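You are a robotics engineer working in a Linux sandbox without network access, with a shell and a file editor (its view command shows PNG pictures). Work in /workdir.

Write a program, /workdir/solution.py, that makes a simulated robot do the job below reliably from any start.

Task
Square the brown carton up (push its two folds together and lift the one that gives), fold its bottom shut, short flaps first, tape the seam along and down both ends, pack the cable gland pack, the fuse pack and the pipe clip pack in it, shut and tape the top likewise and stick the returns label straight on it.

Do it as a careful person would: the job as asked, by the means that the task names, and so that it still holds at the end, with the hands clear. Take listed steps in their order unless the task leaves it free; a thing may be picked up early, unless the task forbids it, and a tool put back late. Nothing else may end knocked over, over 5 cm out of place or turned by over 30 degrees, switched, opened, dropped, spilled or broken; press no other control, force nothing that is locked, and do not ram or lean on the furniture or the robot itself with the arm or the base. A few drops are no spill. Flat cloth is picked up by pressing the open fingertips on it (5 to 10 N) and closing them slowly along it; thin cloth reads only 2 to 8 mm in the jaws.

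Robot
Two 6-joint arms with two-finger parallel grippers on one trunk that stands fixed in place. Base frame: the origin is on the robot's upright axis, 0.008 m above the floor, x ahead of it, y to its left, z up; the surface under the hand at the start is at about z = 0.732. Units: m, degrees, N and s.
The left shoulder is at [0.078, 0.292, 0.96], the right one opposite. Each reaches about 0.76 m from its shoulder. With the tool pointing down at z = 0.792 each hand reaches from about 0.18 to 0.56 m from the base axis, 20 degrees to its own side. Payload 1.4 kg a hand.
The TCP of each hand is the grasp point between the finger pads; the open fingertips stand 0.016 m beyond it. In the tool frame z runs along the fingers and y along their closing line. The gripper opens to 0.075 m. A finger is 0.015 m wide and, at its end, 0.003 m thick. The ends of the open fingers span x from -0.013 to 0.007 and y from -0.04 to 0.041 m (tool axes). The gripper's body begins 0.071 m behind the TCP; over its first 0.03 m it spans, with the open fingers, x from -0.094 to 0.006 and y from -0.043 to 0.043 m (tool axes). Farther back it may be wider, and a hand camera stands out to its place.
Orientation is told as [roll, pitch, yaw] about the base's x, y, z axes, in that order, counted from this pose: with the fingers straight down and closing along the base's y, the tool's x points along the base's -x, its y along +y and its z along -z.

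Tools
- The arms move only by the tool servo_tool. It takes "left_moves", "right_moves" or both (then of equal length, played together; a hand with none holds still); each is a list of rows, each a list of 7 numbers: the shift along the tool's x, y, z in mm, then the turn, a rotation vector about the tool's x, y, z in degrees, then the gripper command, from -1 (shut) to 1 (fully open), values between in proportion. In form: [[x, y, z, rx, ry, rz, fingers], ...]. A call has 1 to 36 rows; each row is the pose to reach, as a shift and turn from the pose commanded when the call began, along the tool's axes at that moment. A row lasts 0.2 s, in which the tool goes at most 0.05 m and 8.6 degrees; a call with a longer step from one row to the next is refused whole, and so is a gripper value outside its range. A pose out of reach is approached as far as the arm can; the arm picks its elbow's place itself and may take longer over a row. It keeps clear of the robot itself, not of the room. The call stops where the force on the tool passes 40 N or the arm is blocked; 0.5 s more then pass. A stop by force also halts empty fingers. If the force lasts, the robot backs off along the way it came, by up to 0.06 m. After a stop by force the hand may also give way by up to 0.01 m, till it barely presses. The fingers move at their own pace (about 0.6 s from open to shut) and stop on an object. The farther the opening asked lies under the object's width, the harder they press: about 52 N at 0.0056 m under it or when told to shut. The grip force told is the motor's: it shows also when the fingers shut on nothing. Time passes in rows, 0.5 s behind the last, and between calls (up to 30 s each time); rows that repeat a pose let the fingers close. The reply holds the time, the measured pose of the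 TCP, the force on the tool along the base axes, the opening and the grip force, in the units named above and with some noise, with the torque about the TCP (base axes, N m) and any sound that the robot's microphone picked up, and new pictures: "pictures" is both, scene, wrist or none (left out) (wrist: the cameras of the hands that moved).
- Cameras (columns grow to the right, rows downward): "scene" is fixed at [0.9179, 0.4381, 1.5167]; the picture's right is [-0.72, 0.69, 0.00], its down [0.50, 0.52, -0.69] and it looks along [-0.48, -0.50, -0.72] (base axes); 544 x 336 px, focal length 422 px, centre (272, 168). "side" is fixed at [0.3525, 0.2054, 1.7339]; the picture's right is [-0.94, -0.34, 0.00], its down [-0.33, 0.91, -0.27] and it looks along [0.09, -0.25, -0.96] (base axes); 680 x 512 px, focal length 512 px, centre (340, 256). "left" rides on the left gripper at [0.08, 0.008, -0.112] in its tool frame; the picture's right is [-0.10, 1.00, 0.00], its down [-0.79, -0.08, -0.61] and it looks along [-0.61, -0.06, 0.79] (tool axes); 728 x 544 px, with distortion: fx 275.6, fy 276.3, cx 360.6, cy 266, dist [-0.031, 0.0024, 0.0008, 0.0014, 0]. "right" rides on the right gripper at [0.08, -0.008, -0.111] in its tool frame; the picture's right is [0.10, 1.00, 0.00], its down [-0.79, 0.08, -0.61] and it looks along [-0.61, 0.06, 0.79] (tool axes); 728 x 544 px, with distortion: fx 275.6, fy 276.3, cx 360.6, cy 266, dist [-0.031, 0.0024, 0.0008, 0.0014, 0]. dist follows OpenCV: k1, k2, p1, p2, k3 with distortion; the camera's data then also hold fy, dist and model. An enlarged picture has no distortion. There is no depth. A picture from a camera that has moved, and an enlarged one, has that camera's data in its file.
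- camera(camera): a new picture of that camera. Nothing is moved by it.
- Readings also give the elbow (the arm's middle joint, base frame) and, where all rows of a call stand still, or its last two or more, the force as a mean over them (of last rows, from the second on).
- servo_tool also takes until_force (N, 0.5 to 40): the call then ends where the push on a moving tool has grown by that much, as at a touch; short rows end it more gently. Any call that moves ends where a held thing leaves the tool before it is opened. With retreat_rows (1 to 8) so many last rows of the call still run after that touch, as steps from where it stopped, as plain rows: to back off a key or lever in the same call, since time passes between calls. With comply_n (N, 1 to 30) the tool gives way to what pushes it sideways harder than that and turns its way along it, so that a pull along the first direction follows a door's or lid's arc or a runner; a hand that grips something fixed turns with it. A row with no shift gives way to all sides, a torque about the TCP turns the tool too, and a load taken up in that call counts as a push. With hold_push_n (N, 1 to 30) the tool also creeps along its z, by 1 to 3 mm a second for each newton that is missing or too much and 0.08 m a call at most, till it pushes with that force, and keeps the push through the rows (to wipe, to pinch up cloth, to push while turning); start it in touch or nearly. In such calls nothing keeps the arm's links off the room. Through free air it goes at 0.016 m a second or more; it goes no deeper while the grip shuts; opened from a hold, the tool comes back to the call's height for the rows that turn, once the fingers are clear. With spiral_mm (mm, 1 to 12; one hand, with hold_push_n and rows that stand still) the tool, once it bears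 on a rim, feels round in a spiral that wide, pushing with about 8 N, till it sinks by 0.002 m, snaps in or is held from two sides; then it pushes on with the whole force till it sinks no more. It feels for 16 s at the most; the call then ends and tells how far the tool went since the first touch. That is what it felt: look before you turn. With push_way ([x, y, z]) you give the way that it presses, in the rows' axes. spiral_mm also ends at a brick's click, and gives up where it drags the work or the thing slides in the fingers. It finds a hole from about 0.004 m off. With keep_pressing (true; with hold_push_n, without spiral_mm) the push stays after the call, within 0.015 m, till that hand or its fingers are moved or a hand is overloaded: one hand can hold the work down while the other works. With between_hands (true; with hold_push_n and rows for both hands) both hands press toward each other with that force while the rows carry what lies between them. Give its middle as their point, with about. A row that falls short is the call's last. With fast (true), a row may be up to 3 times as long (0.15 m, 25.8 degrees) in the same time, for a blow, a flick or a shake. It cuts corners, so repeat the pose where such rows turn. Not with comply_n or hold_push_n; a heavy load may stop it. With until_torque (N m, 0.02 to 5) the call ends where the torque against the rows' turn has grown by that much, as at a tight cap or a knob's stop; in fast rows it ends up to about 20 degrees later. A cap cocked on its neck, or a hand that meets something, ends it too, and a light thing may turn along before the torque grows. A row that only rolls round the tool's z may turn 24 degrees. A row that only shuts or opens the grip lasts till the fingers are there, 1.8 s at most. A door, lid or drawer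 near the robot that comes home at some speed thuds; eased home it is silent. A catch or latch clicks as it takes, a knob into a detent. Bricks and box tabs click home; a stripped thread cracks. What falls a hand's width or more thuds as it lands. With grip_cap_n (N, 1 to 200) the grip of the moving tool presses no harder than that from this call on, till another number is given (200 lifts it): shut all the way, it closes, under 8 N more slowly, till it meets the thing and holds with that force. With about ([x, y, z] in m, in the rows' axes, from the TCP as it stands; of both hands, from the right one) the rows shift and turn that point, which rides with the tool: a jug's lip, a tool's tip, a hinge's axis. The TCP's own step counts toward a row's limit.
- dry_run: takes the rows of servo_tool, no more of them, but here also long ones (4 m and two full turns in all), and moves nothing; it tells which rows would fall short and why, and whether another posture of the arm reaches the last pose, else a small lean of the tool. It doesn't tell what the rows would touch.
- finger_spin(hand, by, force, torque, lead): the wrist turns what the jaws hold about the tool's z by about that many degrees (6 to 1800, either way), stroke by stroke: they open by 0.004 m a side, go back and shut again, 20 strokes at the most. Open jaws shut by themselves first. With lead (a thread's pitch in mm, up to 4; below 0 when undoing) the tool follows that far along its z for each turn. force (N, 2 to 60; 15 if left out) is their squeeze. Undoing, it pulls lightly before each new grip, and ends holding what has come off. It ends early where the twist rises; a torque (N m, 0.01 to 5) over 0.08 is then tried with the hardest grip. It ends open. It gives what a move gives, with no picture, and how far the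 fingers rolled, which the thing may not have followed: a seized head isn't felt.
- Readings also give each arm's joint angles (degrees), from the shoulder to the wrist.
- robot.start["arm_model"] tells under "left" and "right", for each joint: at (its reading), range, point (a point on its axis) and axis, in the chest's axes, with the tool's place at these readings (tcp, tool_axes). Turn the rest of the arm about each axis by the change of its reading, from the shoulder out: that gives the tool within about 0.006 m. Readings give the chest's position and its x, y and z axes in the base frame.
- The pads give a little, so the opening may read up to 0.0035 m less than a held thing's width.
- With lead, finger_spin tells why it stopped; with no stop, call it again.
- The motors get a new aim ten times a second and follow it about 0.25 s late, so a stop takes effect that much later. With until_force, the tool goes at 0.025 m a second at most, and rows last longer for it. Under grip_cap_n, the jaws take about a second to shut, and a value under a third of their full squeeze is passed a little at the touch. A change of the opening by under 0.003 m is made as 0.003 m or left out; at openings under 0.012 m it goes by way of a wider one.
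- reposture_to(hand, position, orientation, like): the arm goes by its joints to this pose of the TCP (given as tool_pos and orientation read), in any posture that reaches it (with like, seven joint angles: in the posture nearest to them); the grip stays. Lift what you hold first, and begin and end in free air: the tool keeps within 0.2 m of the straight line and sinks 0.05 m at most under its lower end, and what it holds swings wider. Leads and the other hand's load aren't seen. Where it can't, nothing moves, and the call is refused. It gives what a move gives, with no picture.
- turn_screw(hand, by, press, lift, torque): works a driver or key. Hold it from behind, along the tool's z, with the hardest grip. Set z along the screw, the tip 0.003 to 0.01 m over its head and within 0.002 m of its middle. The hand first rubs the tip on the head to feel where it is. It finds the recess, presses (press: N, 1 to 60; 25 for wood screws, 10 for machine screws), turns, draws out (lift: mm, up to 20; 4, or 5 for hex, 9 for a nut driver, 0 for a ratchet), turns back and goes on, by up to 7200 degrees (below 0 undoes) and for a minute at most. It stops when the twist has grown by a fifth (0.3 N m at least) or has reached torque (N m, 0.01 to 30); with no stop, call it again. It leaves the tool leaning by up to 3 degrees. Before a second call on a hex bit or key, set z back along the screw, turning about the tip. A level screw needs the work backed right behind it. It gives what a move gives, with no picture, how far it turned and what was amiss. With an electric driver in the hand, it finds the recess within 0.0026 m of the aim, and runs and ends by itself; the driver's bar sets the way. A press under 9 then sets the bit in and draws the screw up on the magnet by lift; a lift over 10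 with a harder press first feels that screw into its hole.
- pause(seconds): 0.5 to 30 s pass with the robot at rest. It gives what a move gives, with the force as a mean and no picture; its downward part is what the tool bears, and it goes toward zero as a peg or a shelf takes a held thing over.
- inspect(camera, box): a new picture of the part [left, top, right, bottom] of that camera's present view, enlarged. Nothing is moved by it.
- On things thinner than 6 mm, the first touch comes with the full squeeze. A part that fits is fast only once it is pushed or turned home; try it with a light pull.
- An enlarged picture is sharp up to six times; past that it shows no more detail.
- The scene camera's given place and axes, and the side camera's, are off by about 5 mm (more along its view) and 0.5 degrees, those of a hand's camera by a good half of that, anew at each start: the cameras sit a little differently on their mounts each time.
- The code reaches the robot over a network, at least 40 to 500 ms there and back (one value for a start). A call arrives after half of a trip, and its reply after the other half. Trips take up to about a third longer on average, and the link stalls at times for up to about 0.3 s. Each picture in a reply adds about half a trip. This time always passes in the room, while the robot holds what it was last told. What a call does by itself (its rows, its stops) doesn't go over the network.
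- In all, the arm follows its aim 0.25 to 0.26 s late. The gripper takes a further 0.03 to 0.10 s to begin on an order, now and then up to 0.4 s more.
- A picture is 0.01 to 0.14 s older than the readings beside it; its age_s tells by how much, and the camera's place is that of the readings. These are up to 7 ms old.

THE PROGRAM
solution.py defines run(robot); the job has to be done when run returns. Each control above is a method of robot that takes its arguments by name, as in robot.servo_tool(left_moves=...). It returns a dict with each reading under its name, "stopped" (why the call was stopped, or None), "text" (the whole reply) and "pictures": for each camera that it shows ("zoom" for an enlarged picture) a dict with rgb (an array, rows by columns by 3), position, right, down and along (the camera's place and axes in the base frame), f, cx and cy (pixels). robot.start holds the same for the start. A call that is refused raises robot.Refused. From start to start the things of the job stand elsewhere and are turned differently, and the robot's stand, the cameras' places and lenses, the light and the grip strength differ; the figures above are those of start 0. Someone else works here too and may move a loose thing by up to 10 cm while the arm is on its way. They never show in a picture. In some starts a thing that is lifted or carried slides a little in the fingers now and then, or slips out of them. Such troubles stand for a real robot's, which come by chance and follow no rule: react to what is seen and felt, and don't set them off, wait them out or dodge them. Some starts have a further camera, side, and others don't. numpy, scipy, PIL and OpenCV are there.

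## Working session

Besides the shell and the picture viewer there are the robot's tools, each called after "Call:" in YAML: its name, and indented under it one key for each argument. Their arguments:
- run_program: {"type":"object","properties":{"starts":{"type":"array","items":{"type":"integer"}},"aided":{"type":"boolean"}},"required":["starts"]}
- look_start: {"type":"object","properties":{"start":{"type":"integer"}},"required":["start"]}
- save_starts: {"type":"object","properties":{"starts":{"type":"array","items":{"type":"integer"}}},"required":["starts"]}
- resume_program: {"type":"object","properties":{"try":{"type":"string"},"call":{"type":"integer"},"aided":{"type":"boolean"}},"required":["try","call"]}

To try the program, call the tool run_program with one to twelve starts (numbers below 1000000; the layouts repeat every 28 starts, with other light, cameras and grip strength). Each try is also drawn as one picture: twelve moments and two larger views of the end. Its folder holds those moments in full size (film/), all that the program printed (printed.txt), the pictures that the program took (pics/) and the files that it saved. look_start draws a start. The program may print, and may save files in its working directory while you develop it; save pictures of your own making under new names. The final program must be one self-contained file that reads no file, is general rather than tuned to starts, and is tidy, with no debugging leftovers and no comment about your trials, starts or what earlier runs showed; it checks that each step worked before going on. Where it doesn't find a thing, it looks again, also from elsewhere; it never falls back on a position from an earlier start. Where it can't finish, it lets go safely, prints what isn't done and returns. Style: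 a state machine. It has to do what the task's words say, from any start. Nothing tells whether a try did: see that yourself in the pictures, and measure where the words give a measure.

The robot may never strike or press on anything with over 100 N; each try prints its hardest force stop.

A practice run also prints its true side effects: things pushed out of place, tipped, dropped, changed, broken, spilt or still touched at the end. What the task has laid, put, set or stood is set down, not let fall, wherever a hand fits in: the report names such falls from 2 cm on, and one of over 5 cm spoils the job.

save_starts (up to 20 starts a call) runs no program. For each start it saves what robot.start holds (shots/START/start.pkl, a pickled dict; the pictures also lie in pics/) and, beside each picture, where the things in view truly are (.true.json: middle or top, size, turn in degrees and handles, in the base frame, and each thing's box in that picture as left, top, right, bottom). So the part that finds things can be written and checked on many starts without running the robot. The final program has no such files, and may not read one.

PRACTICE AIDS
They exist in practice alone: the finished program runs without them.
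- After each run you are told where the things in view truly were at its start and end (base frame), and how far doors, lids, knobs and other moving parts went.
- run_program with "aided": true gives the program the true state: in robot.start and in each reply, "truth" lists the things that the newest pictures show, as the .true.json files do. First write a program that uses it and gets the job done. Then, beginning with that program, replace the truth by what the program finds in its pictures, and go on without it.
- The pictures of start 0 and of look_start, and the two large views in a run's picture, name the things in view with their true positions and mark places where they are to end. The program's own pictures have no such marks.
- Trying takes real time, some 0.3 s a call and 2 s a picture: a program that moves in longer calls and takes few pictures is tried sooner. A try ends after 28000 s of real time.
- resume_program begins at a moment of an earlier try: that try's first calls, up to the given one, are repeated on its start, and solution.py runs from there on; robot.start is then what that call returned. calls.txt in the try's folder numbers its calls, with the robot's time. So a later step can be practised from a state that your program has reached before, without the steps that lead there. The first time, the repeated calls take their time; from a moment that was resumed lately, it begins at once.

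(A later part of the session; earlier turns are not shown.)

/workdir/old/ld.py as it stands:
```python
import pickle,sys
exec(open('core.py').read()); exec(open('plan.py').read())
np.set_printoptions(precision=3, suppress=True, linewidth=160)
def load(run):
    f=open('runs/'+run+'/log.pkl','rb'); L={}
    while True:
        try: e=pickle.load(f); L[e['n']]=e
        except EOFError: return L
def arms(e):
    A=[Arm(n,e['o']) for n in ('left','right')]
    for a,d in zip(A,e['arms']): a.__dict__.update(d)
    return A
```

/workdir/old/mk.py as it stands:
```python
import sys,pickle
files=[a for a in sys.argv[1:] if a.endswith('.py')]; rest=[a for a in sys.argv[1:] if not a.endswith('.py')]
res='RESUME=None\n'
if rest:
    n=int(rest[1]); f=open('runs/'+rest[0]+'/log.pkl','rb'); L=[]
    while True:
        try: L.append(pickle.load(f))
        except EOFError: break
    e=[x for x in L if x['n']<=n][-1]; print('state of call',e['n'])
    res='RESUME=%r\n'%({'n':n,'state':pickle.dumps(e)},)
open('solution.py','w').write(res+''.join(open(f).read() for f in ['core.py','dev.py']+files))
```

```bash
cd /workdir && cat step3.py job3.py step1.py
```

```text
# ---------------------------------------------------------------- the tape gun

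ROLLER, GUN_WEIGHT, HANDLE_WIDTH = np.array([0.105, -0.0555, 0.029]), 4.3, 0.022
GUN_BALLS = np.array([(0.03 * cos(a), 0.009 + 0.03 * sin(a), 0.029, 0.031) for a in range(0, 360, 60)]
                     + [(0.07, -0.04, 0.029, 0.028), (0.092, -0.05, 0.015, 0.016), (0.092, -0.05, 0.043, 0.016)]
                     + [(x, -0.02, 0.029, 0.018) for x in (-0.08, -0.11, -0.14, -0.17)])
ON_WALL, ON_TOP, LEG = 0.1255, 0.064, -0.003        # the roller's axis in the carton's frame


def gun_hold(tilt, facing):
    return pose([-0.085, -0.02, 0.02], aim(sin(tilt) * X - cos(tilt) * Z, y=-facing * Y))


WORKING_HOLD = gun_hold(20, 1)


def moving_holds():
    ways = [(tilt, roll) for tilt in range(-20, 51, 10) for roll in (-16, -8, 0, 8, 16)]
    held = np.array([gun_hold(tilt, -1) for tilt, _ in ways])
    return Holds(np.array([turned(T, T[:3, 3], X, roll) for T, (_, roll) in zip(held, ways)]), held,
                 np.array([((tilt - 15) / 40) ** 2 + (roll / 10) ** 2 for tilt, roll in ways]))


def load_gun(arm, held):
    H = inv(held)
    arm.carry(GUN_WEIGHT, app(H, [0, -0.01, 0.029]), app(H, ROLLER), np.column_stack([app(H, GUN_BALLS[:, :3]), GUN_BALLS[:, 3]]))
    return arm


def gun_at(B, x, z, pitch):
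    """The gun with its roller at a place in the plane of the seam and its handle leading to the left."""
    return B @ at(x * X + z * Z, aim(-Y, x=cos(45 - pitch) * X - sin(45 - pitch) * Z), ROLLER)[0]


def plan_park(arm, room, work):
    """A plan to lay the gun beside the carton, turned so that the arm can take it in the working hold."""
    spots = places(np.arange(0.26, 0.62, 0.02), np.arange(-0.68, -0.3, 0.02), range(10, 91, 10), room.z)
    around = room.around(room.gun) + [Block(work, (0.3, 0.2, 0.5))]
    outline = np.vstack([disc(0.055, (0, 0.009, 0.02)), ROLLER, HANDLE])
    inset = np.array([room.inset(app(T, [(0, 0, 0), ROLLER, (-0.1, -0.02, 0)])).min() for T in spots])
    cost = (np.exp((0.03 - spacing(spots, outline, around[1:])) / 0.02) + np.exp((0.03 - inset) / 0.015)
            + np.exp((-0.55 - app(inv(room.edge), spots[:, :3, 3])[:, 1]) / 0.02))
    cost = rate_holds(arm, spots @ WORKING_HOLD, around, 0.05, cost + np.exp((20 - leeway(arm.sign, spots @ WORKING_HOLD)) / 8))
    best = np.argsort(cost)[:150]
    return plan_carry(arm, room.gun, moving_holds(), spots[best], around, 0.05, cost[best])


def gun_balls(arm, B, stations):
    """The balls of the arm with the gun at some stations of its run."""
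    poses = np.array([gun_at(B, *station) @ WORKING_HOLD for station in stations])
    return load_gun(copy(arm), WORKING_HOLD).balls(ik(arm.sign, poses)[0], HANDLE_WIDTH).reshape(1, -1, 4)


def plan_steady(arms, B, around):
    """A left fingertip holds the carton down while the roller presses on its left end."""
    R, off = leaning(-Z, 72)
    spots = [app(B, [x, 0.06, 0.0525]) for x in (-0.09, -0.04, 0.02)]
    options = Options(arms[0], at(spots, R).reshape(-1, 1, 4, 4), [around + carton_blocks(B, SHUT)], 0, np.repeat(off, len(spots)), 1000)
    return options.best(gun_balls(arms[1], B, [(-0.128, ON_TOP, 5), (-ON_WALL, LEG, 5)]))


class Taping(Folding):
    """Taping the seam of whichever end is up."""

    def turn_gun(self):
        """The wrist cannot take the gun in the working hold as it lies, so it is first laid down turned."""
        self.home = self.room.gun.T
        self.shift_gun(lambda: plan_park(self.right, self.room, self.work))
        self.park = self.room.gun.T
        return self.fold_short_flaps

    def shift_gun(self, planner):
        held, spot = self.fetch(self.right, self.room.gun, planner, 0.05, HANDLE_WIDTH, 200)
        self.body.go(load_gun(self.right, held), shifted(self.room.gun.T @ held, 0.02 * Z), speed=0.08)
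        self.lay_gun(held, spot)

    def lay_gun(self, held, spot):
        gun = self.room.gun
        self.body.travel(self.right, shifted(spot @ held, 0.025 * Z), self.obstacles(gun))
        gun.T = spot
        self.put(self.right, spot @ held, 0.05)
        self.sight(gun)

    def take_gun(self):
        gun, B = self.room.gun, self.locate()
        self.fetch(self.right, gun, lambda: (WORKING_HOLD, WORKING_HOLD, None), 0.05, HANDLE_WIDTH, 200)
        self.held = WORKING_HOLD
        self.body.go(load_gun(self.right, self.held), shifted(self.right.goal, 0.04 * Z), speed=0.08)
        self.body.travel(self.right, gun_at(B, 0.16, LEG, -35) @ self.held, self.obstacles(gun))
        self.eyes.view('right')
        return self.tape

    def roll(self, stations, pitch, force=0.0, toward=None):
        """Leads the roller through stations (x, z) of the carton's frame, pressing toward a direction of that frame."""
        B, arm = self.carton.B, self.right
        normals = [] if toward is None else [B[:3, :3] @ toward]
        for x, z in stations:
            arm.correct(normals)
            self.body.go(arm, Way(gun_at(B, x, z, pitch) @ self.held, force * sum(normals, 0 * Z)), speed=0.03)

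    def tape(self):
        body, B = self.body, self.carton.B
        self.roll([(0.14, LEG), (0.134, LEG)], -35)
        self.roll([(ON_WALL, LEG)], -35, 3, -X)
        self.roll([(ON_WALL, z) for z in np.linspace(LEG, 0.042, 7)], -35, 5.5, -X)
        self.roll([(ON_WALL, 0.05)], -35, 1.5, -X)
        self.roll([(0.128, 0.06), (0.127, 0.069), (0.122, 0.072)], -35)
        self.roll([(0.114, 0.072)], -26)
        self.roll([(0.106, 0.069)], -18)
        self.roll([(0.104, ON_TOP)], -18, 3, -Z)
        self.roll([(x, ON_TOP) for x in np.linspace(0.104, 0.028, 8)], -18, 6.5, -Z)
        self.glances(B[:3, 3], 0.2)
        body.go(self.left, [self.left.goal, backed(self.left.goal, 0.06)], speed=0.06)
        self.rest(self.left, self.obstacles(self.room.gun))
        return self.tape_on

    def tape_on(self):
        body, B = self.body, self.locate()
        self.roll([(x, ON_TOP) for x in np.linspace(0.016, -0.104, 11)], -18, 6.5, -Z)
        self.roll([(-0.108, ON_TOP)], -18, 1.5, -Z)
        self.roll([(-0.114, 0.07)], -12)
        self.roll([(-0.126, 0.069)], -4)
        self.roll([(-0.133, 0.06), (-0.133, 0.045)], 5)
        steady = plan_steady(body.arms, B, self.room.around(self.room.gun)).poses[0]
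        body.travel(self.left, backed(steady, 0.03), self.obstacles(self.room.gun), 0)
        body.go(self.left, [steady, Way(steady, -14 * Z)], speed=0.04)
        self.roll([(-ON_WALL, 0.044)], 5, 2.5, X)
        self.roll([(-ON_WALL, z) for z in np.linspace(0.044, LEG, 7)], 5, 5.5, X)
        self.roll([(-ON_WALL, LEG)], 5, 0, X)
        self.glances(B[:3, 3], 0.2)
        return self.cut

    def cut(self):
        body = self.body
        for x in np.arange(0.14, 0.26, 0.02):
            self.roll([(-x, LEG)], 5)
            if 'snap' in body.heard:
                break
        body.go(self.left, [self.left.goal, backed(self.left.goal, 0.05)], speed=0.06)
        self.rest(self.left, self.obstacles(self.room.gun))
        self.lay_gun(self.held, self.park)
        self.locate()


# ---------------------------------------------------------------- taking things up and putting them down

Holds = namedtuple('Holds', 'taken held cost')


def backed(poses, by=0.06):
    return poses @ pose(-by * Z)


def pack_holds(pack):
    """Ways to take a pack across its width. Taken with the jaws askew, it rights itself between them."""
    ways = [(yaw, tilt, roll) for yaw in (0, 180) for tilt in range(-60, 61, 10) for roll in (-20, -10, 0, 10, 20)]
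    tip = max(0.006, pack.size[2] - 0.024) * Z
    held = np.array([at(tip, rot(Z, yaw) @ rot(Y, tilt) @ DOWN)[0] for yaw, tilt, _ in ways])
    taken = np.array([shifted(turned(T, tip, X, roll), max(0, 0.04 * sin(abs(roll)) + 0.003 - tip[2]) * Z)
                      for T, (_, _, roll) in zip(held, ways)])
    return Holds(taken, held, np.array([(tilt / 50) ** 2 + (roll / 400 / pack.size[2]) ** 2 for _, tilt, roll in ways]))


def plan_carry(arm, thing, holds, spots, around, gap, cost=0.0):
    """How to take a thing and where of the spots to put it: the tool in its frame, taking and holding, and the spot."""
    taking = rate_holds(arm, thing.T @ holds.taken, around, gap, holds.cost)
    good = np.flatnonzero(taking < taking.min() + 2.5)
    putting = rate_holds(arm, (spots[:, None] @ holds.held[good]).reshape(-1, 4, 4), around, gap,
                         np.add.outer(cost + np.zeros(len(spots)), taking[good]).ravel())
    spot, k = divmod(putting.argmin(), len(good))
    return holds.taken[good[k]], holds.held[good[k]], spots[spot]


def plan_aside(arm, room, pack, claimed):
    """A plan to put a pack within easy reach and clear of the claimed points."""
    spots = places(np.arange(0.2, 0.62, 0.02), np.arange(0.0, 0.62, 0.02), range(0, 360, 30), room.z)
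    around, outline = room.around(pack), grid((-0.05, -0.04), (0.05, 0.04), 0.02, 0.01).reshape(-1, 3)
    free = np.minimum(spacing(spots, outline, around[1:] + [Balls(np.insert(claimed, 3, 0.01, 1))]), room.inset(spots[:, :3, 3]) - 0.05)
    good = (free > 0.008) & (app(inv(room.edge), spots[:, :3, 3])[:, 1] < 0.6)
    return plan_carry(arm, pack, pack_holds(pack), spots[good], around, OPEN, 2 * np.exp(-free[good] / 0.02))


# ---------------------------------------------------------------- squaring the carton and standing it up

LYING = pose((-0.02, 0, 0.079), rot(X, 90))


def at_folds(corner, roll=0.0, foot=0.035, off=0.0, slants=(0, 0)):
    """The two tools at the folds of the opening carton, in the frame of the flat one. The carton is opened by
    `corner` and rolled about its lowest hinge, which lies at `foot`. While it is flat the trailing fingers stand
    on the table, which puts the leading ones at the height of the folds."""
    hinge = np.array([foot, 0, BOARD])
    folds = hinge + LENGTH * (sin(roll) * Z - cos(roll) * X), hinge + WIDTH * (cos(corner - roll) * X + sin(corner - roll) * Z)
    across, notched = unit(folds[1] - folds[0]), ramp(corner, 20, 70)
    left = rot(Z, slants[0] / 3) @ rot(X, slants[0]) @ rot(Y, -np.interp(corner, [30, 70, 140], [20, 35, 48]))
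    right = rot(X, slants[1]) @ rot(Y, np.interp(corner, [0, 70, 140], [25, 50, 58]))
    return (at(folds[0] - (0.003 + off) * across, left @ aim(-Z, x=-Y), TIP + [0.005, -0.003, 0])[0],
            at(folds[1] + (0.002 - 0.006 * notched + off) * across, right @ aim(-Z, x=-Y), TIP + [0.005, 0.0105 * (1 - notched), 0])[0])


def overfolded(corner):
    """The roll that keeps the folds level while the carton is folded past square, and where its foot is then."""
    return corner, 0.6 * max(0, corner - 70), np.interp(corner, [70, 140], [0.035, 0.06])


def resting(B, table, lift=0.0, ends=(-0.1265, 0.1265)):
    """The carton raised or lowered until it is a given height over the table."""
    return shifted(B, (table + lift - app(B, [(0, y, z) for y in (-0.079, 0.079) for z in ends])[:, 2].min()) * Z)


def stand_path(B, work):
    """Hanging by its flap the carton droops, so it is turned a little past upright."""
    return tipping(B, shifted(work, 0.1265 * Z), work[2, 3], [(0, 0), (0.25, 0.015), (0.5, 0.025), (0.8, 0.025), (1.07, 0.02), (1.04, 0)])


def plan_stand(arm, path, corner, around):
    """The tool holds the upper long flap along the path. It comes at it a little from above."""
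    ways, slants = [], np.arange(-60, 1, 10)
    for slant in slants:
        poses = path @ flap_frame(pose(), 1, 0, corner) @ pose((0, 0.075 * cos(corner), 0.057), rot(X, slant) @ aim(-Z, x=Y))
        poses[0] = turned(poses[0], poses[0, :3, 3], path[0, :3, 0], -12)
        ways.append([shifted(poses[0], 0.05 * path[0, :3, 2]), *poses, backed(poses[-1], 0.07)])
    return Options(arm, ways, [around] * len(ways[0]), 0.05, (slants / 50) ** 2).best()


def plan_place(room):
    """Where the carton is best stood to be worked on."""
    spots = places(np.arange(0.38, 0.55, 0.01), np.arange(-0.26, -0.03, 0.01), (-42, -46, -50, -54), room.z)
    off = (spots[:, :2, 3] - [0.46, -0.13]) / [0.04, 0.07]
    cost = dot(off, off) + ((heading(spots[:, :, 0].T) + 50) / 6) ** 2
    outline = rim(0.228, 0.158, 0.03)
    for thing, wanted in ((room.leaflet, 0.06), (room.label, 0.08)):
        cost += np.exp((wanted - spacing(spots, outline, [thing.block()])) / 0.02)
    cost += np.exp((0.115 - room.inset(spots[:, :3, 3])) / 0.015)
    return spots[cost.argmin()]


def rate_squaring(arms, spots, around):
    """For each place of the flat carton, the cost of squaring it there and the slants of the two tools."""
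    slants = np.arange(0, 31, 10)
    stages = np.array([[at_folds(*stage, slants=(slant, slant)) for stage in
                        ((2, 0, 0.035, 0.012), (70,), overfolded(135), (85, 0, 0.09, 0.03))] for slant in slants])
    costs = np.array([Options(arm, (spots[:, None, None] @ stages[:, :, k]).reshape(-1, 4, 4, 4), [around[1:]] * 4, 0.015,
                              np.tile((slants / 22) ** 2, len(spots)), 5000, False).rating.reshape(len(spots), -1)
                      for k, arm in enumerate(arms)])
    return costs.min(2).sum(0), slants[costs.argmin(2)].T


def plan_layout(arms, room, work):
    """The path along which the flat carton is slid to where it can be squared and stood up (one pose if it lies
    there), and the points of the table that all this claims."""
    F, around = room.flat.T, room.around(*room.packs)
    things = [thing.block() for thing in (room.leaflet, room.label, room.gun)]
    outline = rim(0.374, 0.253, 0.01)
    claim = np.vstack([outline, rim(0.5, 0.08, 0.01)])
    spots = places(work[0, 3] + np.arange(-0.08, 0.07, 0.02), np.arange(-0.24, 0.05, 0.02), range(-110, -59, 10), room.z)
    spots = np.array([F, *spots[(spacing(spots, outline, things) > 0.02) & (room.inset(spots[:, :3, 3]) > 0.12)]])
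    cost = rate_squaring(arms, spots, around)[0] + [2 * (T != F).any() + np.dot(apart(T, F), [5, 0.02]) for T in spots]
    cost += 1.5 * sum(spacing(spots, claim, [pack.block()]) < 0.015 for pack in room.packs)
    least, best = min(0.012, spacing(F, outline, things) - 0.002), (np.inf,)
    for k in np.argsort(cost):
        if cost[k] >= best[0]:
            break
        stand = stand_path(spots[k] @ LYING, work)
        slides = [np.array([shifted(blend(F, spots[k], t), -swerve * np.sqrt(4 * t * (1 - t)) * room.edge[:3, 0])
                            for t in np.linspace(0, 1, 7 if k else 1)]) for swerve in (0, 0.03, 0.06)]
        slides = [path for path in slides if spacing(path, outline, things).min() > least]
        with suppress(Setback):
            total = (cost[k] + plan_stand(arms[0], stand, 90, around).cost
                     + np.exp((0.012 - spacing(stand, cuboid((0.25, 0.158, 0.253)), around[1:])) / 0.008).sum())
            if slides and total < best[0]:
                points = [app(T, outline) for T in slides[0]] + [app(spots[k], claim), app(work, grid((-0.2, -0.12), (0.2, 0.12), 0.04, 0.01))]
                best = total, slides[0], np.vstack([p.reshape(-1, 3) for p in points])
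    if len(best) == 1:
        raise Setback('there is no room to square the carton')
    return best[1:]


def plan_slide(arms, path, points, obstacles):
    R, off = pads_first(-Z, 61)
    options = [Options(arm, at([app(T, point) for T in path] + [app(path[0], point + 0.03 * Z)], R),
                       [obstacles] * (len(path) + 1), 0, 2 * off) for arm, point in zip(arms, points)]
    return [plan._replace(poses=plan.poses[:-1]) for plan in (together(*options) if len(arms) == 2 else [options[0].best()])]


def tipping(B, there, table, stages, ends=(-0.1265, 0.1265)):
    """The carton on its way to a pose, with its seam level. Stages give the share of the way and the lift."""
    turn = wrap(heading(there[:, 0]) - heading(B[:, 0]))
    roll = heading((B[:3, :3].T @ rot(Z, -turn) @ there[:3, 1])[1:])
    return np.array([resting(pose(blend(B, there, min(t, 1))[:3, 3], rot(Z, turn * min(t, 1)) @ B[:3, :3] @ rot(X, roll * t)),
                             table, lift, ends) for t, lift in stages])


def in_reach(arm, room, pack):
    holds = pack_holds(pack)
    with suppress(Setback):
        return rate_holds(arm, pack.T @ holds.taken, room.around(pack), OPEN, holds.cost).min() < 5


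def rate_holds(arm, poses, around, gap, cost):
    return Options(arm, np.stack([backed(poses), poses], 1), [around] * 2, gap, cost).rating


def plan_draw(room, pack, obstacles):
    """A straight path that brings a pack nearer to the left arm."""
    home = np.array([0.35, 0.3, room.z]) - pack.T[:3, 3]
    paths = np.array([[shifted(pack.T, t * rot(Z, turn) @ unit(home)) for t in np.linspace(0, length, 6)]
                      for turn in range(-60, 61, 10) for length in (0.06, 0.1, 0.14, 0.18)])
    ends = paths[:, -1, :3, 3]
    free = np.minimum(spacing(paths[:, 1:], rim(*pack.size[:2], 0.01), obstacles).min(1), room.inset(ends) - 0.05)
    return paths[(np.linalg.norm(ends - pack.T[:3, 3] - home, axis=1) + 0.1 * np.exp(-free / 0.01)).argmin()]
```

```bash
cd /workdir && cat see.py room.py
```

```text
# ---------------------------------------------------------------- pictures

SHELF = np.array([(x, y, 0.87, 0.03) for x in (0.0, 0.04, 0.08) for y in np.linspace(-0.38, 0.38, 22)])
TABLE_COLOUR, CARD_COLOUR = np.array([63.0, 60, 55]), np.array([185.0, 150, 108])


def grid(low, high, step, z):
    x, y = np.meshgrid(*(np.arange(a, b + step / 2, step) for a, b in zip(low[:2], high[:2])))
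    return np.stack([x, y, np.full(x.shape, z)], -1)


def ramp(value, low, high):
    return np.clip((value - low) / (high - low), 0, 1)


def sample(image, px, outside=0):
    px = np.asarray(px, np.float32)
    return cv2.remap(image, px[..., 0], px[..., 1], cv2.INTER_LINEAR, borderValue=outside)


class View:
    """A picture without distortion and colour cast, the pose of its camera, and which parts are hidden."""

    def __init__(self, picture, gains=(1, 1, 1), tint=0):
        self.f = np.array([picture['f'], picture.get('fy', picture['f'])])
        self.centre = np.array([picture['cx'], picture['cy']]) - 0.5
        self.T = pose(picture['position'], aim(picture['along'], x=picture['right']))
        rgb = np.asarray(picture['rgb'], np.float32)
        if picture.get('dist') is not None:
            K = np.eye(3)
            K[:2] = np.column_stack([np.diag(self.f), self.centre])
            rgb = cv2.undistort(rgb + 1, K, np.array(picture['dist'], float)) - 1
        self.hidden = cv2.dilate(np.uint8(rgb.max(-1) < 0), np.ones((5, 5)))
        self.gains, self.tint = np.float32(gains), tint
        self.rgb = cv2.GaussianBlur(rgb.clip(0), (0, 0), 0.7) * self.gains
        self.colours = {}

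    def balance(self, card=None):
        """Evens out brightness and colour cast, by the table or better by a patch of the carton. Returns
        the gains that do it and how brown the table looks then."""
        table = self.rgb[self.mask([cuboid((0.5, 1.0, 0), (0.55, 0, 0.74))]) > self.hidden]
        patch = self.rgb[self.mask([] if card is None else [card]) > self.hidden]
        if len(table) > 500:
            table = table[table.sum(1).argsort()[len(table) // 6:len(table) // 2]].mean(0)
            gains = CARD_COLOUR / np.median(patch, 0) if len(patch) > 100 else np.sqrt(TABLE_COLOUR / table)
            gains = np.float32(gains * TABLE_COLOUR.sum() / (gains @ table))
            self.gains, self.tint = self.gains * gains, max(0, (gains * table) @ [1, 0, -1])
            self.rgb, self.colours = self.rgb * gains, {}
        return self.gains, self.tint

    def hide(self, balls):
        p = app(inv(self.T), balls[:, :3])
        sizes = self.f[0] * balls[:, 3] * np.linalg.norm(p, axis=1) ** 0.5 / p[:, 2].clip(0.01) ** 1.5
        for px, size, depth, radius in zip(self.project(balls[:, :3]), sizes, p[:, 2], balls[:, 3]):
            if depth > 1.5 * radius:
                cv2.circle(self.hidden, (int(px[0]), int(px[1])), int(size) + 1, 1, -1)

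    def colour(self, name):
        """How much each pixel is of a colour, from 0 to 1. The white label of a pack counts with its colour."""
        if name not in self.colours:
            r, g, b = np.moveaxis(np.log(self.rgb + 6), -1, 0)
            warm, dull = r - g, g - b
            strong = ramp(np.ptp(self.rgb, axis=-1), 12, 24)
            red = ramp(warm, 0.35, 0.6) * ramp(warm - dull, 0.1, 0.3)
            yellow = ramp(dull - 2 * warm.clip(0), 0.12, 0.3) * ramp(dull, 0.25, 0.4) * ramp(warm, -0.2, -0.1)
            like = {'red': lambda: strong * red,
                    'yellow': lambda: strong * yellow,
                    'green': lambda: strong * ramp(-warm, 0.15, 0.35) * ramp(dull, 0, 0.12),
                    'blue': lambda: strong * ramp(b - r, 0.3, 0.55) * ramp(-dull, 0.05, 0.15),
                    'brown': lambda: (ramp(self.rgb[..., 0] - self.rgb[..., 2] - self.tint, 6, 20) * (1 - red) * (1 - yellow)
                                      * ramp(r - b, 0.26, 0.4) * ramp(warm, 0.02, 0.1)),
                    'orange': lambda: strong * ramp(r - b, 0.2, 1.4),
                    'white': lambda: ramp(self.rgb.min(-1), 120, 180) * (1 - ramp(np.abs(r - b), 0.15, 0.3)),
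                    'light': lambda: g / 6}[name]().astype(np.float32)
            if name in ('red', 'yellow', 'green'):
                patches = cv2.morphologyEx(np.uint8(like > 0.5), cv2.MORPH_CLOSE, np.ones((5, 5)))
                filled = np.zeros_like(like)
                for patch in cv2.findContours(patches, cv2.RETR_EXTERNAL, cv2.CHAIN_APPROX_SIMPLE)[0]:
                    cv2.fillConvexPoly(filled, cv2.convexHull(patch), 1)
                like = np.maximum(like, filled * ramp(self.rgb.min(-1), 70, 100))
            self.colours[name] = like
        return self.colours[name]

    def read(self, colour, points):
        """How much of a colour shows at rows of points, and which of them are in sight."""
        px = self.project(points)
        seen = sample(self.hidden, px, 1) == 0
        return sample(self.colour(colour), px) * seen, seen

    def project(self, points):
        p = app(inv(self.T), points)
        return (p[..., :2] / np.maximum(p[..., 2:], 0.002) * self.f + self.centre).clip(-20000, 20000)

    def rays(self, px):
        """The directions, in the camera's axes, in which it sees pixels."""
        xy = (px - self.centre) / self.f
        return np.concatenate([xy, np.ones_like(xy[..., :1])], -1)

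    def mask(self, pieces):
        """Where convex pieces lie in the picture."""
        mask = np.zeros(self.hidden.shape, np.uint8)
        for piece in pieces:
            cv2.fillConvexPoly(mask, cv2.convexHull(self.project(piece).round().astype(np.int32)), 1)
        return mask

    def outline(self, pieces, step):
        """Points on the outline of convex pieces, their outward normals in the picture, and the corners
        they lie between."""
        corners = np.concatenate(pieces)
        px = self.project(corners)
        ahead = app(inv(self.T), corners)[:, 2] > 0.02
        first, found, hulls = 0, [], []
        for piece in pieces:
            hull = first + cv2.convexHull(px[first:first + len(piece)].astype(np.float32), returnPoints=False)[:, 0]
            first += len(piece)
            hulls.append(px[hull])
            for i, j in zip(hull, np.roll(hull, -1)):
                count = round(np.linalg.norm(corners[i] - corners[j]) / step - 0.2) * int(ahead[i] and ahead[j])
                found += [(i, j, (k + 0.5) / count) for k in range(count)]
        i, j, t = np.reshape(found, (-1, 3)).T
        i, j, t = i.astype(int), j.astype(int), t[:, None]

        def outward(a, b):
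            return (b - a)[:, ::-1] * [1, -1] / (np.linalg.norm(b - a, axis=1, keepdims=True) + 1e-9)

        points, normals = corners[i] * (1 - t) + corners[j] * t, outward(px[i], px[j])
        beside = self.project(points) + np.multiply.outer([0.4, 3], normals)
        free = np.ones(len(points), bool)
        for hull in hulls:
            sides = outward(hull, np.roll(hull, -1, 0))
            free &= ((beside @ sides.T - dot(hull, sides)).max(-1) > 0).all(0)
        return points[free], normals[free], np.column_stack([i, j])[free]

    def edges(self, pieces, colour, reach):
        """Looks across the outline for where the thing's colour ends. Returns the rays to these places,
        the corners they belong between, and how many places could be looked at."""
        points, normals, ends = self.outline(pieces, 0.006)
        if not len(points):
            return np.zeros((0, 3)), ends, 0
        px = self.project(points)
        half = int(reach * self.f[0] / np.linalg.norm(points.mean(0) - self.T[:3, 3])) + 6
        lines = px[:, None] + np.arange(-half, half + 1)[:, None] * normals[:, None]
        hidden = sample(self.hidden, lines, 1) > 0
        seen = ~hidden[:, half - 3:half + 4].any(1)
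        drop = cv2.filter2D(sample(self.colour(colour), lines), -1, np.array([[1, 1, 1, 0, -1, -1, -1]]) / 3)
        drop[cv2.dilate(np.uint8(hidden), np.ones((1, 7))) > 0] = 0
        best = 4 + (drop - 0.2 * np.abs(np.linspace(-1, 1, 2 * half + 1)))[:, 4:-4].argmax(1)
        rows = np.arange(len(px))
        near = best[:, None] + np.arange(-2, 3)
        change = np.abs(np.gradient(sample(self.rgb, lines), axis=1)).sum(-1)[rows[:, None], near] ** 4 + 1e-9
        offset = (change * near).sum(1) / change.sum(1) - half
        good = seen & (drop[rows, best] > 0.3)
        return self.rays(px + offset[:, None] * normals)[good], ends[good], seen.sum()


def misses(camera, corners, rays, ends):
    """How far rays from a camera pass by the edges between corners."""
    a, b = np.moveaxis(app(inv(camera), corners)[ends], 1, 0)
    normal = cross(a, b)
    return (dot(normal, rays) / np.linalg.norm(normal, axis=1) / np.linalg.norm(rays, axis=1)
            * np.linalg.norm(a + b, axis=1) / 2)


def fit(views, shape, colour, guess, spread, reaches=(0.016, 0.008, 0.004)):
    """Adjusts the numbers that a shape depends on until its outline lies on what the views show.
    Returns them with the share of the outline that agrees."""
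    x = guess = np.array(guess, float)
    for reach in reaches:
        pieces = shape(x)
        found = [view.edges(pieces, colour, reach) for view in views]

        def off(x):
            corners = np.concatenate(shape(x))
            return np.concatenate([misses(view.T, corners, *seen[:2]) for view, seen in zip(views, found)])

        x = least_squares(lambda x: np.r_[np.arcsinh(off(x) * 6 / reach), (x - guess) / spread], x,
                          x_scale=spread, max_nfev=8).x
    return x, (np.abs(off(x)) < 0.65 * reach).sum() / max(30, sum(seen[2] for seen in found))


def place(x, z):
    return pose((x[0], x[1], z), rot(Z, x[2]))


def search(views, pieces, colour, middle, radius, step, yaws):
    """Tries places round a middle. Returns how well the best of them suits the views, and its x, y and yaw."""
    spots = grid(middle - radius, middle + radius, step, middle[2]).reshape(-1, 1, 3)
    best = (-1, 0, 0, 0)
    for yaw in yaws:
        total, count = np.zeros(len(spots)), np.zeros(len(spots))
        placed = [app(pose(middle, rot(Z, yaw)), piece) for piece in pieces]
        for view in views:
            points, normals, _ = view.outline(placed, 1.2 * step)
            if len(points):
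                across = 0.75 * step * normals @ view.T[:3, :2].T
                (inner, a), (outer, b) = (view.read(colour, points + d + spots - middle) for d in (-across, across))
                total += ((inner - outer) * (a & b)).sum(1)
                count += (a & b).sum(1)
        score = total / np.maximum(count, 0.6 * count.max() + 5)
        best = max(best, (score.max(), *spots[score.argmax(), 0, :2], yaw))
    return best[0], np.array(best[1:])


def patches(views, colour, low, high, z, size, count=3):
    """The places at a height where most views show a patch of a colour and size."""
    spots = grid(np.subtract(low, size), np.add(high, size), 0.01, z)
    amount, seen = np.sum([view.read(colour, spots) for view in views], 0)
    share = amount / np.maximum(seen, 1 + len(views) / 6)
    share = cv2.GaussianBlur(share, (0, 0), 25 * size) - cv2.GaussianBlur(share, (0, 0), 70 * size)
    share[((spots[..., :2] < low) | (spots[..., :2] > high)).any(-1)] = -1
    found, top = [], share.max()
    while len(found) < count and share.max() > max(0.01, 0.5 * top):
        found.append(spots.reshape(-1, 3)[share.argmax()])
        share[np.linalg.norm(spots - found[-1], axis=-1) < 0.8 * size] = -1
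    return found


class Eyes:
    """The cameras, with what is known about their colour cast and how they sit on their mounts."""

    def __init__(self, body):
        self.body = body
        pictures = body.robot.start['pictures']
        self.fixed = {name: dict(pictures[name], rgb=np.shape(pictures[name]['rgb']))
                      for name in ('scene', 'side') if name in pictures}
        self.tones = {name: () for name in pictures}
        self.mounts = {name: pose() for name in pictures}

    def view(self, camera, box=None):
        if box is None:
            picture = self.body.take(self.body.robot.camera(camera=camera))['pictures'][camera]
        else:
            picture = self.body.take(self.body.robot.inspect(camera=camera, box=box))['pictures']['zoom']
        view = View(picture, *self.tones[camera])
        for arm in self.body.arms:
            if arm.name == camera:
                view.T = arm.T @ inv(arm.told) @ view.T
        view.T = view.T @ self.mounts[camera]
        for arm in self.body.arms:
            view.hide(arm.balls(arm.q))
        view.hide(SHELF)
        return view

    def close_up(self, camera, point, radius):
        """An enlarged view of a place from a fixed camera, or None if it lies outside its picture."""
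        data = self.fixed[camera]
        way = np.subtract(point, data['position'])
        scale = data['f'] / (way @ data['along'])
        middle = np.array([data['cx'] + scale * (way @ data['right']), data['cy'] + scale * (way @ data['down'])])
        low, high = (np.clip(middle + s * scale * radius, 0, data['rgb'][1::-1]).astype(int) for s in (-1, 1))
        return self.view(camera, [*low.tolist(), *high.tolist()]) if (high - low > scale * radius).all() else None

    def close_ups(self, point, radius):
        return [view for view in (self.close_up(camera, point, radius) for camera in self.fixed) if view]


# ---------------------------------------------------------------- the things on the table

def disc(radius, middle):
    return np.array([(radius * cos(a), radius * sin(a), 0) for a in range(0, 360, 18)]) + middle


class Thing:
    """Something that stands on the table: the pieces of it that show a colour, the box that encloses it,
    and the stretch of table and the turns in which it is looked for."""

    def __init__(self, name, colour, pieces, size, middle, region, yaws):
        self.name, self.colour, self.pieces, self.region, self.yaws = name, colour, pieces, region, yaws
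        self.size, self.middle = np.array(size), np.array([*middle, size[2] / 2])
        self.T = None

    def block(self, T=None):
        return Block(self.T if T is None else T, self.size, self.middle)

    def refine(self, views, z, guess, reaches=(0.016, 0.008, 0.004)):
        x, share = fit(views, lambda x: [app(place(x, z), piece) for piece in self.pieces], self.colour, guess,
                       (0.02, 0.02, 10), reaches)
        return share, place(x, z)

    def candidates(self, views, z, region):
        corners = np.concatenate(self.pieces)
        extent = np.sqrt(np.ptp(corners[:, 0]) * np.ptp(corners[:, 1]))
        step = 0.02 if extent > 0.2 else 0.008
        spots = patches(views, self.colour, *region, z + min(0.08, 0.9 * corners[:, 2].max()), extent)
        radius = 5 * step + np.linalg.norm(self.middle[:2]) * 1.5
        return sorted((search(views, self.pieces, self.colour, np.array([*spot[:2], z]), radius, step, self.yaws)
                       for spot in spots), key=lambda found: -found[0])

    def find(self, views, z, enough=0.55):
        """Looks for the thing where it was last, then anywhere. Returns whether it was found."""
        tries = []
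        if self.T is not None:
            tries.append(self.refine(views, z, [*self.T[:2, 3], heading(self.T[:, 0])]))
        if not tries or tries[0][0] < 0.8:
            tries += [self.refine(views, z, x) for _, x in self.candidates(views, z, self.region)[:1]]
        share, T = max(tries, key=lambda found: found[0], default=(0, None))
        if share > enough:
            self.T = T
        return share > enough


LEFT_PART, MIDDLE_PART = ((0.1, -0.25), (0.9, 0.65)), ((0.25, -0.45), (0.7, 0.2))
RIGHT_PART, BACK_PART = ((0.1, -0.85), (0.85, -0.2)), ((0.45, -0.5), (1.0, 0.45))
FLAT = pose((0, 0, 0.0066), rot(X, 90))
LABEL_HEIGHT = 0.0755
HUB, HANDLE = disc(0.0365, (-0.001, 0.009, 0.054)), cuboid((0.126, 0.02, 0.029), (-0.125, -0.02, 0.03))
SLANT = pose(R=rot(X, -29.5))


class Room:
    """The table and what stands on it."""

    def __init__(self):
        self.z, self.edge = 0.74, None
        self.flat = Thing('carton', 'brown', carton_pieces(FLAT, corner=2), (0.37, 0.25, 0.013), (0, 0),
                          MIDDLE_PART, range(-170, 1, 10))
        self.gun = Thing('tape gun', 'blue', [HUB, HANDLE], (0.307, 0.125, 0.058), (-0.038, -0.003),
                         RIGHT_PART, range(-64, 65, 8))
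        self.label = Thing('returns label', 'white', [cuboid((0.076, 0.114, 0.0002), (0, 0, LABEL_HEIGHT))],
                           (0.12, 0.118, 0.075), (0, 0.026), LEFT_PART, range(-180, 0, 10))
        self.leaflet = Thing('leaflet', 'white', [app(SLANT, cuboid((0.42, 0.002, 0.303), (0, 0, 0.1515)))],
                             (0.42, 0.193, 0.265), (0, 0.0965), BACK_PART, range(-140, -39, 5))
        self.packs = [Thing(name, colour, [cuboid(size, (0, 0, size[2] / 2))], size, (0, 0), LEFT_PART, range(0, 180, 12))
                      for name, colour, size in (('cable gland pack', 'yellow', (0.1, 0.054, 0.04)),
                                                 ('fuse pack', 'green', (0.078, 0.054, 0.02)),
                                                 ('pipe clip pack', 'red', (0.095, 0.05, 0.038)))]

    def around(self, *without):
        """What the arms have to keep clear of, apart from the carton."""
        blocks = [Block(pose((0.5, 0, self.z - 0.1)), (2, 3, 0.2)),
                  Block(self.leaflet.T @ SLANT, (0.42, 0.1, 0.31), (0, 0.05, 0.155))]
        if self.label not in without:
            blocks.append(Block(self.label.T, (0.076, 0.114, 0.002), (0, 0, LABEL_HEIGHT)))
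        loose = [thing for thing in [self.gun] + self.packs if thing not in without and thing.T is not None]
        return blocks + [thing.block() for thing in [self.label] + loose]

    def find_edge(self, views):
        """Finds the table's front edge, as a frame whose x points onto the table."""
        spots = grid((0, -0.7), (0.8, 0.6), 0.005, self.z)
        light, seen = np.moveaxis([view.read('light', spots) for view in views], 1, 0)
        light = np.ma.median(np.ma.masked_array(light, seen == 0), 0).filled(np.nan).astype(np.float32)
        light[self.flat.block().distance(spots) < 0.01] = np.nan
        lines, middle = grid((-0.3, -0.4), (-0.11, 0.55), 0.005, 0), self.flat.T[:3, 3]
        best = (0, -0.15, 0)
        for turn in range(-45, 46):
            outer, inner = (sample(light, (app(pose(middle, rot(Z, turn)), lines + d * X) - spots[0, 0]) / 0.005, np.nan)
                            for d in (-0.01, 0.01))
            score = np.nansum(np.clip(outer - inner, -0.04, 0.04), 0)
            best = max(best, (score.max(), lines[0, score.argmax(), 0], turn))
        self.edge = pose(middle, rot(Z, best[2])) @ pose(best[1] * X)

    def inset(self, points):
        """How far points are from the table's front edge."""
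        return app(inv(self.edge), points)[..., 0]


class Carton:
    """The opened carton: its frame, the angle at its corners and the angles of its upper and lower flaps."""

    def __init__(self, B, corner=90.0, upper=OPENED, lower=OPENED):
        self.B, self.corner, self.upper, self.lower = B, corner, upper, lower

    def pieces(self):
        return carton_pieces(self.B, self.upper, self.lower, self.corner)

    def blocks(self):
        return [carton_hull(self.B, self.corner, 0.053 + FLAP * max(0, cos(min(self.upper))))]

    def find(self, views, loose):
        """Fits the carton to the views, near where it was or else up to a hand's width from there."""
        loose = list(loose)

        def state(x):
            upper = np.array(self.upper, float)
            upper[loose] = x[4:]
            return pose((*x[:2], self.B[2, 3]), rot(Z, x[2]) @ self.B[:3, :3]), upper, self.lower, x[3]

        def refined(x):
            return fit(views, lambda x: carton_pieces(*state(x)), 'brown', [*x, self.corner, *np.array(self.upper)[loose]],
                       [0.02, 0.02, 10, 6] + [12] * len(loose), (0.024, 0.012, 0.006, 0.004))

        x, share = refined([*self.B[:2, 3], 0])
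        if share < 0.75:
            pieces = [piece - self.B[:3, 3] for piece in self.pieces()]
            other = refined(search(views, pieces, 'brown', self.B[:3, 3], 0.12, 0.015, range(-35, 36, 7))[1])
            x, share = max((x, share), other, key=lambda found: found[1])
        if share > 0.55:
            self.B, self.upper, _, self.corner = state(x)
        return share > 0.55


# ---------------------------------------------------------------- calibration

def nudge(x):
    return pose(x[:3], Rotation.from_rotvec(x[3:], degrees=True).as_matrix())


Shot = namedtuple('Shot', 'camera tool view')


def calibrate(shots, pieces, guess):
    """Finds the errors of the arms and of the camera mounts under which all shots show the flat carton in
    one place. Returns them with that place (x, y, yaw, z), and corrects the shots' views."""
    signs, cameras = {'left': 1, 'right': -1}, sorted({shot.camera for shot in shots})
    spread = np.array([1, 1, 1, 2, 2, 2, 0.004, 0.004, 0.004] * 2 + [0.003, 0.003, 0.004, 0.4, 0.4, 0.4] * len(cameras)
                      + [0.05, 0.05, 10, 0.01])
    x = start = np.r_[np.zeros(len(spread) - 4), guess]
    seats = np.array([inv(shot.tool) @ shot.view.T for shot in shots])
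    taken = {name: [shot.camera == name for shot in shots] for name in signs}
    joints = {name: ik(signs[name], np.array([shot.tool for shot in shots])[taken[name]])[0] for name in signs}

    def unpack(x):
        errors = {name: (v[:6], v[6:]) for name, v in zip(signs, x[:18].reshape(2, 9))}
        mounts = {camera: nudge(v) for camera, v in zip(cameras, x[18:-4].reshape(-1, 6))}
        tools = np.tile(pose(), (len(shots), 1, 1))
        for name, (offset, shift) in errors.items():
            tools[taken[name]] = pose(shift) @ fk(signs[name], joints[name] + offset)[0]
        poses = tools @ seats @ [mounts[shot.camera] for shot in shots]
        return errors, mounts, poses, app(place(x[-4:], x[-1]), pieces)

    def match(view, placed, reaches):
        def shape(v):
            return app(view.T @ nudge(v) @ inv(view.T), placed)

        v, share = fit([view], shape, 'brown', np.zeros(6), [0.02] * 3 + [6] * 3, reaches)
        rays, ends, _ = view.edges(shape(v), 'brown', 0.004)
        good = (np.abs(misses(view.T, np.concatenate(shape(v)), rays, ends)) < 0.002) & (share > 0.6)
        return rays[good], ends[good]

    def off(x):
        poses, placed = unpack(x)[2:]
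        return np.concatenate([misses(T, np.concatenate(placed), *seen) for T, seen in zip(poses, found)])

    for reaches in ((0.04, 0.02, 0.008, 0.004), (0.01, 0.004)):
        found = [match(shot.view, unpack(x)[3], reaches) for shot in shots]
        x = least_squares(lambda x: np.r_[np.arcsinh(off(x) / 0.005), (x - start) / spread], x, x_scale=spread, max_nfev=15).x
        for shot, T in zip(shots, unpack(x)[2]):
            shot.view.T = T
    if np.mean([len(rays) > 0 for rays, _ in found]) < 0.75 or np.percentile(np.abs(off(x)), 90) > 0.004:
        raise Setback('the pictures do not agree on where the carton lies')
    return *unpack(x)[:2], x[-4:]
```

```bash
cd /workdir && cat dev.py mk.py ld.py; ls runs | tail -12; ls runs/068_start47 runs/068_start47/film
```

```text
# ================================================================ development harness (not part of the final program)
import pickle, io, time, traceback
np.set_printoptions(precision=3, suppress=True, linewidth=160)
_G = globals(); _print = print; _log = _pk = None
def print(*a): _print(*a, file=_log, flush=True)
def fmt(v, k=1): return ','.join(f'{x * k:.0f}' for x in v)
class D: n = 0; truth = {}; fresh = {}; job = None; o = None; pics = 0; t0 = time.time(); views = []
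class Counted:
    def __init__(s, r): s.r = r; s.start = r.start; s.Refused = r.Refused
    def __getattr__(s, name):
        def call(**kw):
            D.n += 1
            return getattr(s.r, name)(**kw)
        return call
class Pk(pickle.Pickler):
    def persistent_id(s, o):
        if isinstance(o, Counted): return 'robot'
        if isinstance(o, type) and _G.get(o.__name__) is o: return o.__name__
def dumps(o):
    f = io.BytesIO(); Pk(f).dump(o); return f.getvalue()
def loads(b, robot=None):
    u = pickle.Unpickler(io.BytesIO(b)); u.persistent_load = lambda n: robot if n == 'robot' else _G[n]; return u.load()
def _vget(v):
    d = dict(v.__dict__, colours={}); d['rgb'] = cv2.imencode('.jpg', (v.rgb / v.gains).clip(0, 255).round().astype('u1'), [1, 97, 7, 0x111111])[1]; d['hidden'] = cv2.imencode('.png', v.hidden)[1]; return d
def _vset(v, d):
    v.__dict__.update(d); v.rgb = cv2.imdecode(d['rgb'], 1).astype('f4') * v.gains; v.hidden = cv2.imdecode(d['hidden'], 0)
View.__getstate__, View.__setstate__ = _vget, _vset
def patch(cls):
    def deco(f):
        old = getattr(cls, f.__name__); setattr(cls, f.__name__, lambda s, *a, **k: f(old, s, *a, **k)); return _G.get(f.__name__)
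    return deco
def record(kind, **k): pickle.dump((kind, D.n, dumps(dict(k, truth=D.truth, fresh=list(D.fresh)))), _pk); _pk.flush()
def carton_text():
    c = D.fresh.get('brown carton')
    d = {''.join(w[0] for w in n.split()[2:]): t['now'] for n, t in D.fresh.items() if 'now' in t}
    w = d.get('lw', d.get('rw', 180 - d.get('bw', 999)))
    return 'wall %.0f ' % w + ' '.join(f'{k}={v:.0f}' for k, v in sorted(d.items()) if k[-1] == 'f' and abs(v) > 1.5) + (' @%s y%.0f t%.0f' % (fmt(np.add(c['centre'], D.fresh.get('brown carton back wall', c)['centre']), 500), c['yaw'], c['tilt']) if c else '')
def arm_text(a): return f"{a.name[0]} {fmt(app(a.T, a.contact), 1000)} e {fmt(a.error(), 1000)} F {fmt(a.push())} g {a.gap * 1000:.0f}"
def hooks():
    @patch(Body)
    def take(old, s, o):
        D.fresh = {t['name']: t for t in o.get('truth') or []}; D.truth.update(D.fresh); D.o = o
        if o.get('stopped'): print('!STOP', D.n, o['stopped'][:150])
        for k in o:
            if 'out of reach' in k: print('!SHORT', D.n, k[:5], str(o[k])[-90:])
        h = re.findall('heard: (.*)', o.get('text', ''))
        if h and h != ['rip']: print('!SOUND', D.n, h)
        return old(s, o) if 'left_tool_pos' in o else o
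    @patch(Body)
    def play(old, s, rows, options):
        for arm in rows[0]:
            T = np.array([r[arm][0] for r in rows]); T = T[leeway(arm.sign, T).argmin()]
            if leeway(arm.sign, T) < 0.01: print('!reach', D.n + 1, arm.name, ik(arm.sign, T)[0].round(0))
        r = old(s, rows, options)
        who = [f for f in traceback.extract_stack() if f.name not in ('play', '<lambda>', 'move', 'go')][-1]
        print(' ', D.n, who.name, ' | '.join(arm_text(a) for a in rows[0]), '#', carton_text(), 'rip' * ('heard: rip' in D.o.get('text', '')))
        record('move', arms=s.arms); return r
    @patch(Eyes)
    def view(old, s, camera, box=None):
        v = old(s, camera, box); v.n = D.n; record('view', view=v, camera=camera, arms=s.body.arms); return v
    @patch(Carton)
    def find(old, s, views, loose):
        r = old(s, views, loose); print('~', D.n, 'carton', r, len(views), 'share %.2f' % D.share, fmt(s.B[:3, 3], 1000), 'y%.1f c%.0f' % (heading(s.B[:, 0]), s.corner), fmt(s.upper), '#', carton_text()); record('fit', views=[v.n for v in views], pieces=carton_pieces(s.B, s.upper, s.lower, s.corner)); return r
    @patch(Thing)
    def find(old, s, views, *a):
        r = old(s, views, *a)
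        if s.T is not None: record('fit', views=[v.n for v in views], pieces=[app(s.T, p) for p in s.pieces])
        if len(views) < 9: t = D.truth.get(s.name.replace('tape', 'blue tape').replace('carton', 'brown carton')); print('~', D.n, s.name, r, len(views), 'share %.2f' % D.share, r and (fmt(s.T[:2, 3], 1000), round(heading(s.T[:, 0]))), t and (fmt(t['centre'], 1000), t['yaw']))
        return r
    def fit2(*a, fit=fit):
        r = fit(*a); D.share = r[1]; return r
    _G['fit'] = fit2
    @patch(Job)
    def enter(old, s, state):
        record('state', job=s, state=state.__name__); print('=', D.n, state.__name__, '%.0fs' % (time.time() - D.t0), carton_text())
        if state.__name__ in UNTIL and D.n > (RESUME or {'n': 0})['n']:
            UNTIL.remove(state.__name__)
            if state.__name__ not in UNTIL: return None
        try: return old(s, state)
        except Setback as e:
            print('!SETBACK', D.n, e, [f.name + ':%d' % f.lineno for f in traceback.extract_tb(e.__traceback__) if f.name not in ('enter', '<lambda>')]); raise
def run(robot):
    global _log, _pk
    _log, _pk = open('log.txt', 'w'), open('log.pkl', 'wb'); hooks(); robot = Counted(robot)
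    if RESUME:
        e = loads(RESUME['state'], robot); job, state, D.n, D.truth = e['job'], RESUME.get('as') or e['state'], RESUME['n'], e['truth']
    else: job, state = Job(robot), 'survey'
    D.job = job; job.body.take(robot.start)
    try: job.run(getattr(job, state))
    except Setback: pass
    except Exception: print('!CRASH', traceback.format_exc())
    print('= end', D.n, '%.0fs' % (time.time() - D.t0), carton_text())
"""mk.py [until=state,..] [try state[#k]] [as=state] [extra.py ..] | final"""
import sys,pickle,glob,re
def source():
    s=''.join(open(f).read() for f in ['core.py','plan.py','see.py','room.py']+sorted(glob.glob('step?.py'))+sorted(glob.glob('job?.py')))
    return s.replace('STEPS',re.findall(r'^class (\w+)',s.split('class Job(')[0],re.M)[-1])
def records(run):
    f=open('runs/'+run+'/log.pkl','rb')
    while True:
        try: yield pickle.load(f)
        except EOFError: return
if __name__=='__main__':
    A=sys.argv[1:]
    if A==['final']: open('solution.py','w').write(source()); sys.exit()
    kw=dict(a.split('=') for a in A if '=' in a); rest=[a for a in A if '=' not in a and not a.endswith('.py')]; res=None
    if rest:
        ns=[int(l.split()[1]) for l in open('runs/%s/log.txt'%rest[0]) if l.startswith('= ') and l.split()[2]==rest[1].split('#')[0]]
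        n=ns[int((rest[1]+'#0').split('#')[1])]; res={'n':n,'state':[b for k,m,b in records(rest[0]) if k=='state' and m==n and rest[1].split('#')[0].encode() in b][0],'as':kw.get('as')}; print('resume',rest[0],n)
    open('solution.py','w').write(source()+'\nRESUME=%r\nUNTIL=%r\n'%(res,kw.get('until','').split(','))+''.join(open(f).read() for f in ['dev.py']+[a for a in A if a.endswith('.py')]))
import mk,sys,glob
exec(compile(mk.source()+open('dev.py').read(),'solution.py','exec')); print=_print
def load(run,kind): return [(n,loads(b)) for k,n,b in mk.records(run) if k==kind]
def state(run,name,k=0): return [e for n,e in load(run,'state') if e['state']==name][k]
def draw(v,*shapes,w=None):
    im=(v.rgb*(1-0.4*v.hidden[...,None]*[0,1,0])).clip(0,255).astype('u1')[...,::-1].copy()
    for pieces,c in zip(shapes,[(0,255,0),(0,0,255),(255,0,255)]*9):
        for p in v.project(v.outline(pieces,0.006)[0]): cv2.circle(im,(int(p[0]+.5),int(p[1]+.5)),1,c,-1)
    return im
def sheet(ims,cols,w):
    h=w*3//4; o=[]
    for i in ims:
        k=min(w/i.shape[1],h/i.shape[0]); i=cv2.resize(i,None,fx=k,fy=k,interpolation=cv2.INTER_AREA)[:h,:w]; c=np.zeros((h,w,3),'u1'); c[:i.shape[0],:i.shape[1]]=i; o.append(c)
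    o+=[o[0]*0]*(-len(o)%cols); cv2.imwrite('v/m.png',np.vstack([np.hstack(o[i:i+cols]) for i in range(0,len(o),cols)]))
def true_pose(name,T):
    t=T[{'carton':'brown carton','tape gun':'blue tape gun'}.get(name,name)]; R=rot(Z,t['yaw'])
    p=np.array(t['centre'])+R@{'carton':[.075,0,0],'tape gun':[.038,.003,0],'leaflet':[0,-.0965,0]}.get(name,[0,0,0]); p[2]=T['fuse pack']['foot_top_z'][0]
    return pose(p,R)
def exact(T):
    ref={'':(0,0),' left wall':(-.035,0),' back wall':(.15,0),' right wall':(.185,0)}
    for e,s in (('top',1),('bottom',-1)): ref.update({' front %s flap'%e:(0,s*.088),' back %s flap'%e:(.15,s*.088),' left %s flap'%e:(-.035,s*.0845),' right %s flap'%e:(.185,s*.0845)})
    a=np.array([(*v,0) for k,v in ref.items() if 'brown carton'+k in T])-[.075,0,0]; b=np.array([T['brown carton'+k]['centre'] for k in ref if 'brown carton'+k in T])
    r=least_squares(lambda x:(app(place(x,0),a)-b)[:,:2].ravel(),[*b.mean(0)[:2],T['brown carton']['yaw']]); return np.r_[r.x,T['brown carton']['centre'][2]-.002]
def fits(run,*ns,w=400,cols=4):
    V={n:e['view'] for n,e in [(n,loads(b)) for k,n,b in mk.records(run) if k=='view' and any(m-5<=n<=m for m in ns)]}
    sheet([draw(V[k],e['pieces']) for n,e in load(run,'fit') if n in ns for k in e['views']],cols,w)
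def arms_at(run,m): return [loads(b)['arms'] for k,n,b in mk.records(run) if k in('move','view') and n==m][0]
064_start20
064_start24
064_start27
064_start8
065_start0
065_start14
065_start19
066_start27
066_start47
067_start27
067_start47
068_start47
runs/068_start47:
calls.txt
film
film.png
log.pkl
log.txt
pics
printed.txt
solution.py

runs/068_start47/film:
00_0s.png
01_14s.png
02_33s.png
03_45s.png
04_64s.png
05_85s.png
06_125s.png
07_148s.png
08_175s.png
09_201s.png
10_241s.png
11_284s.png
```

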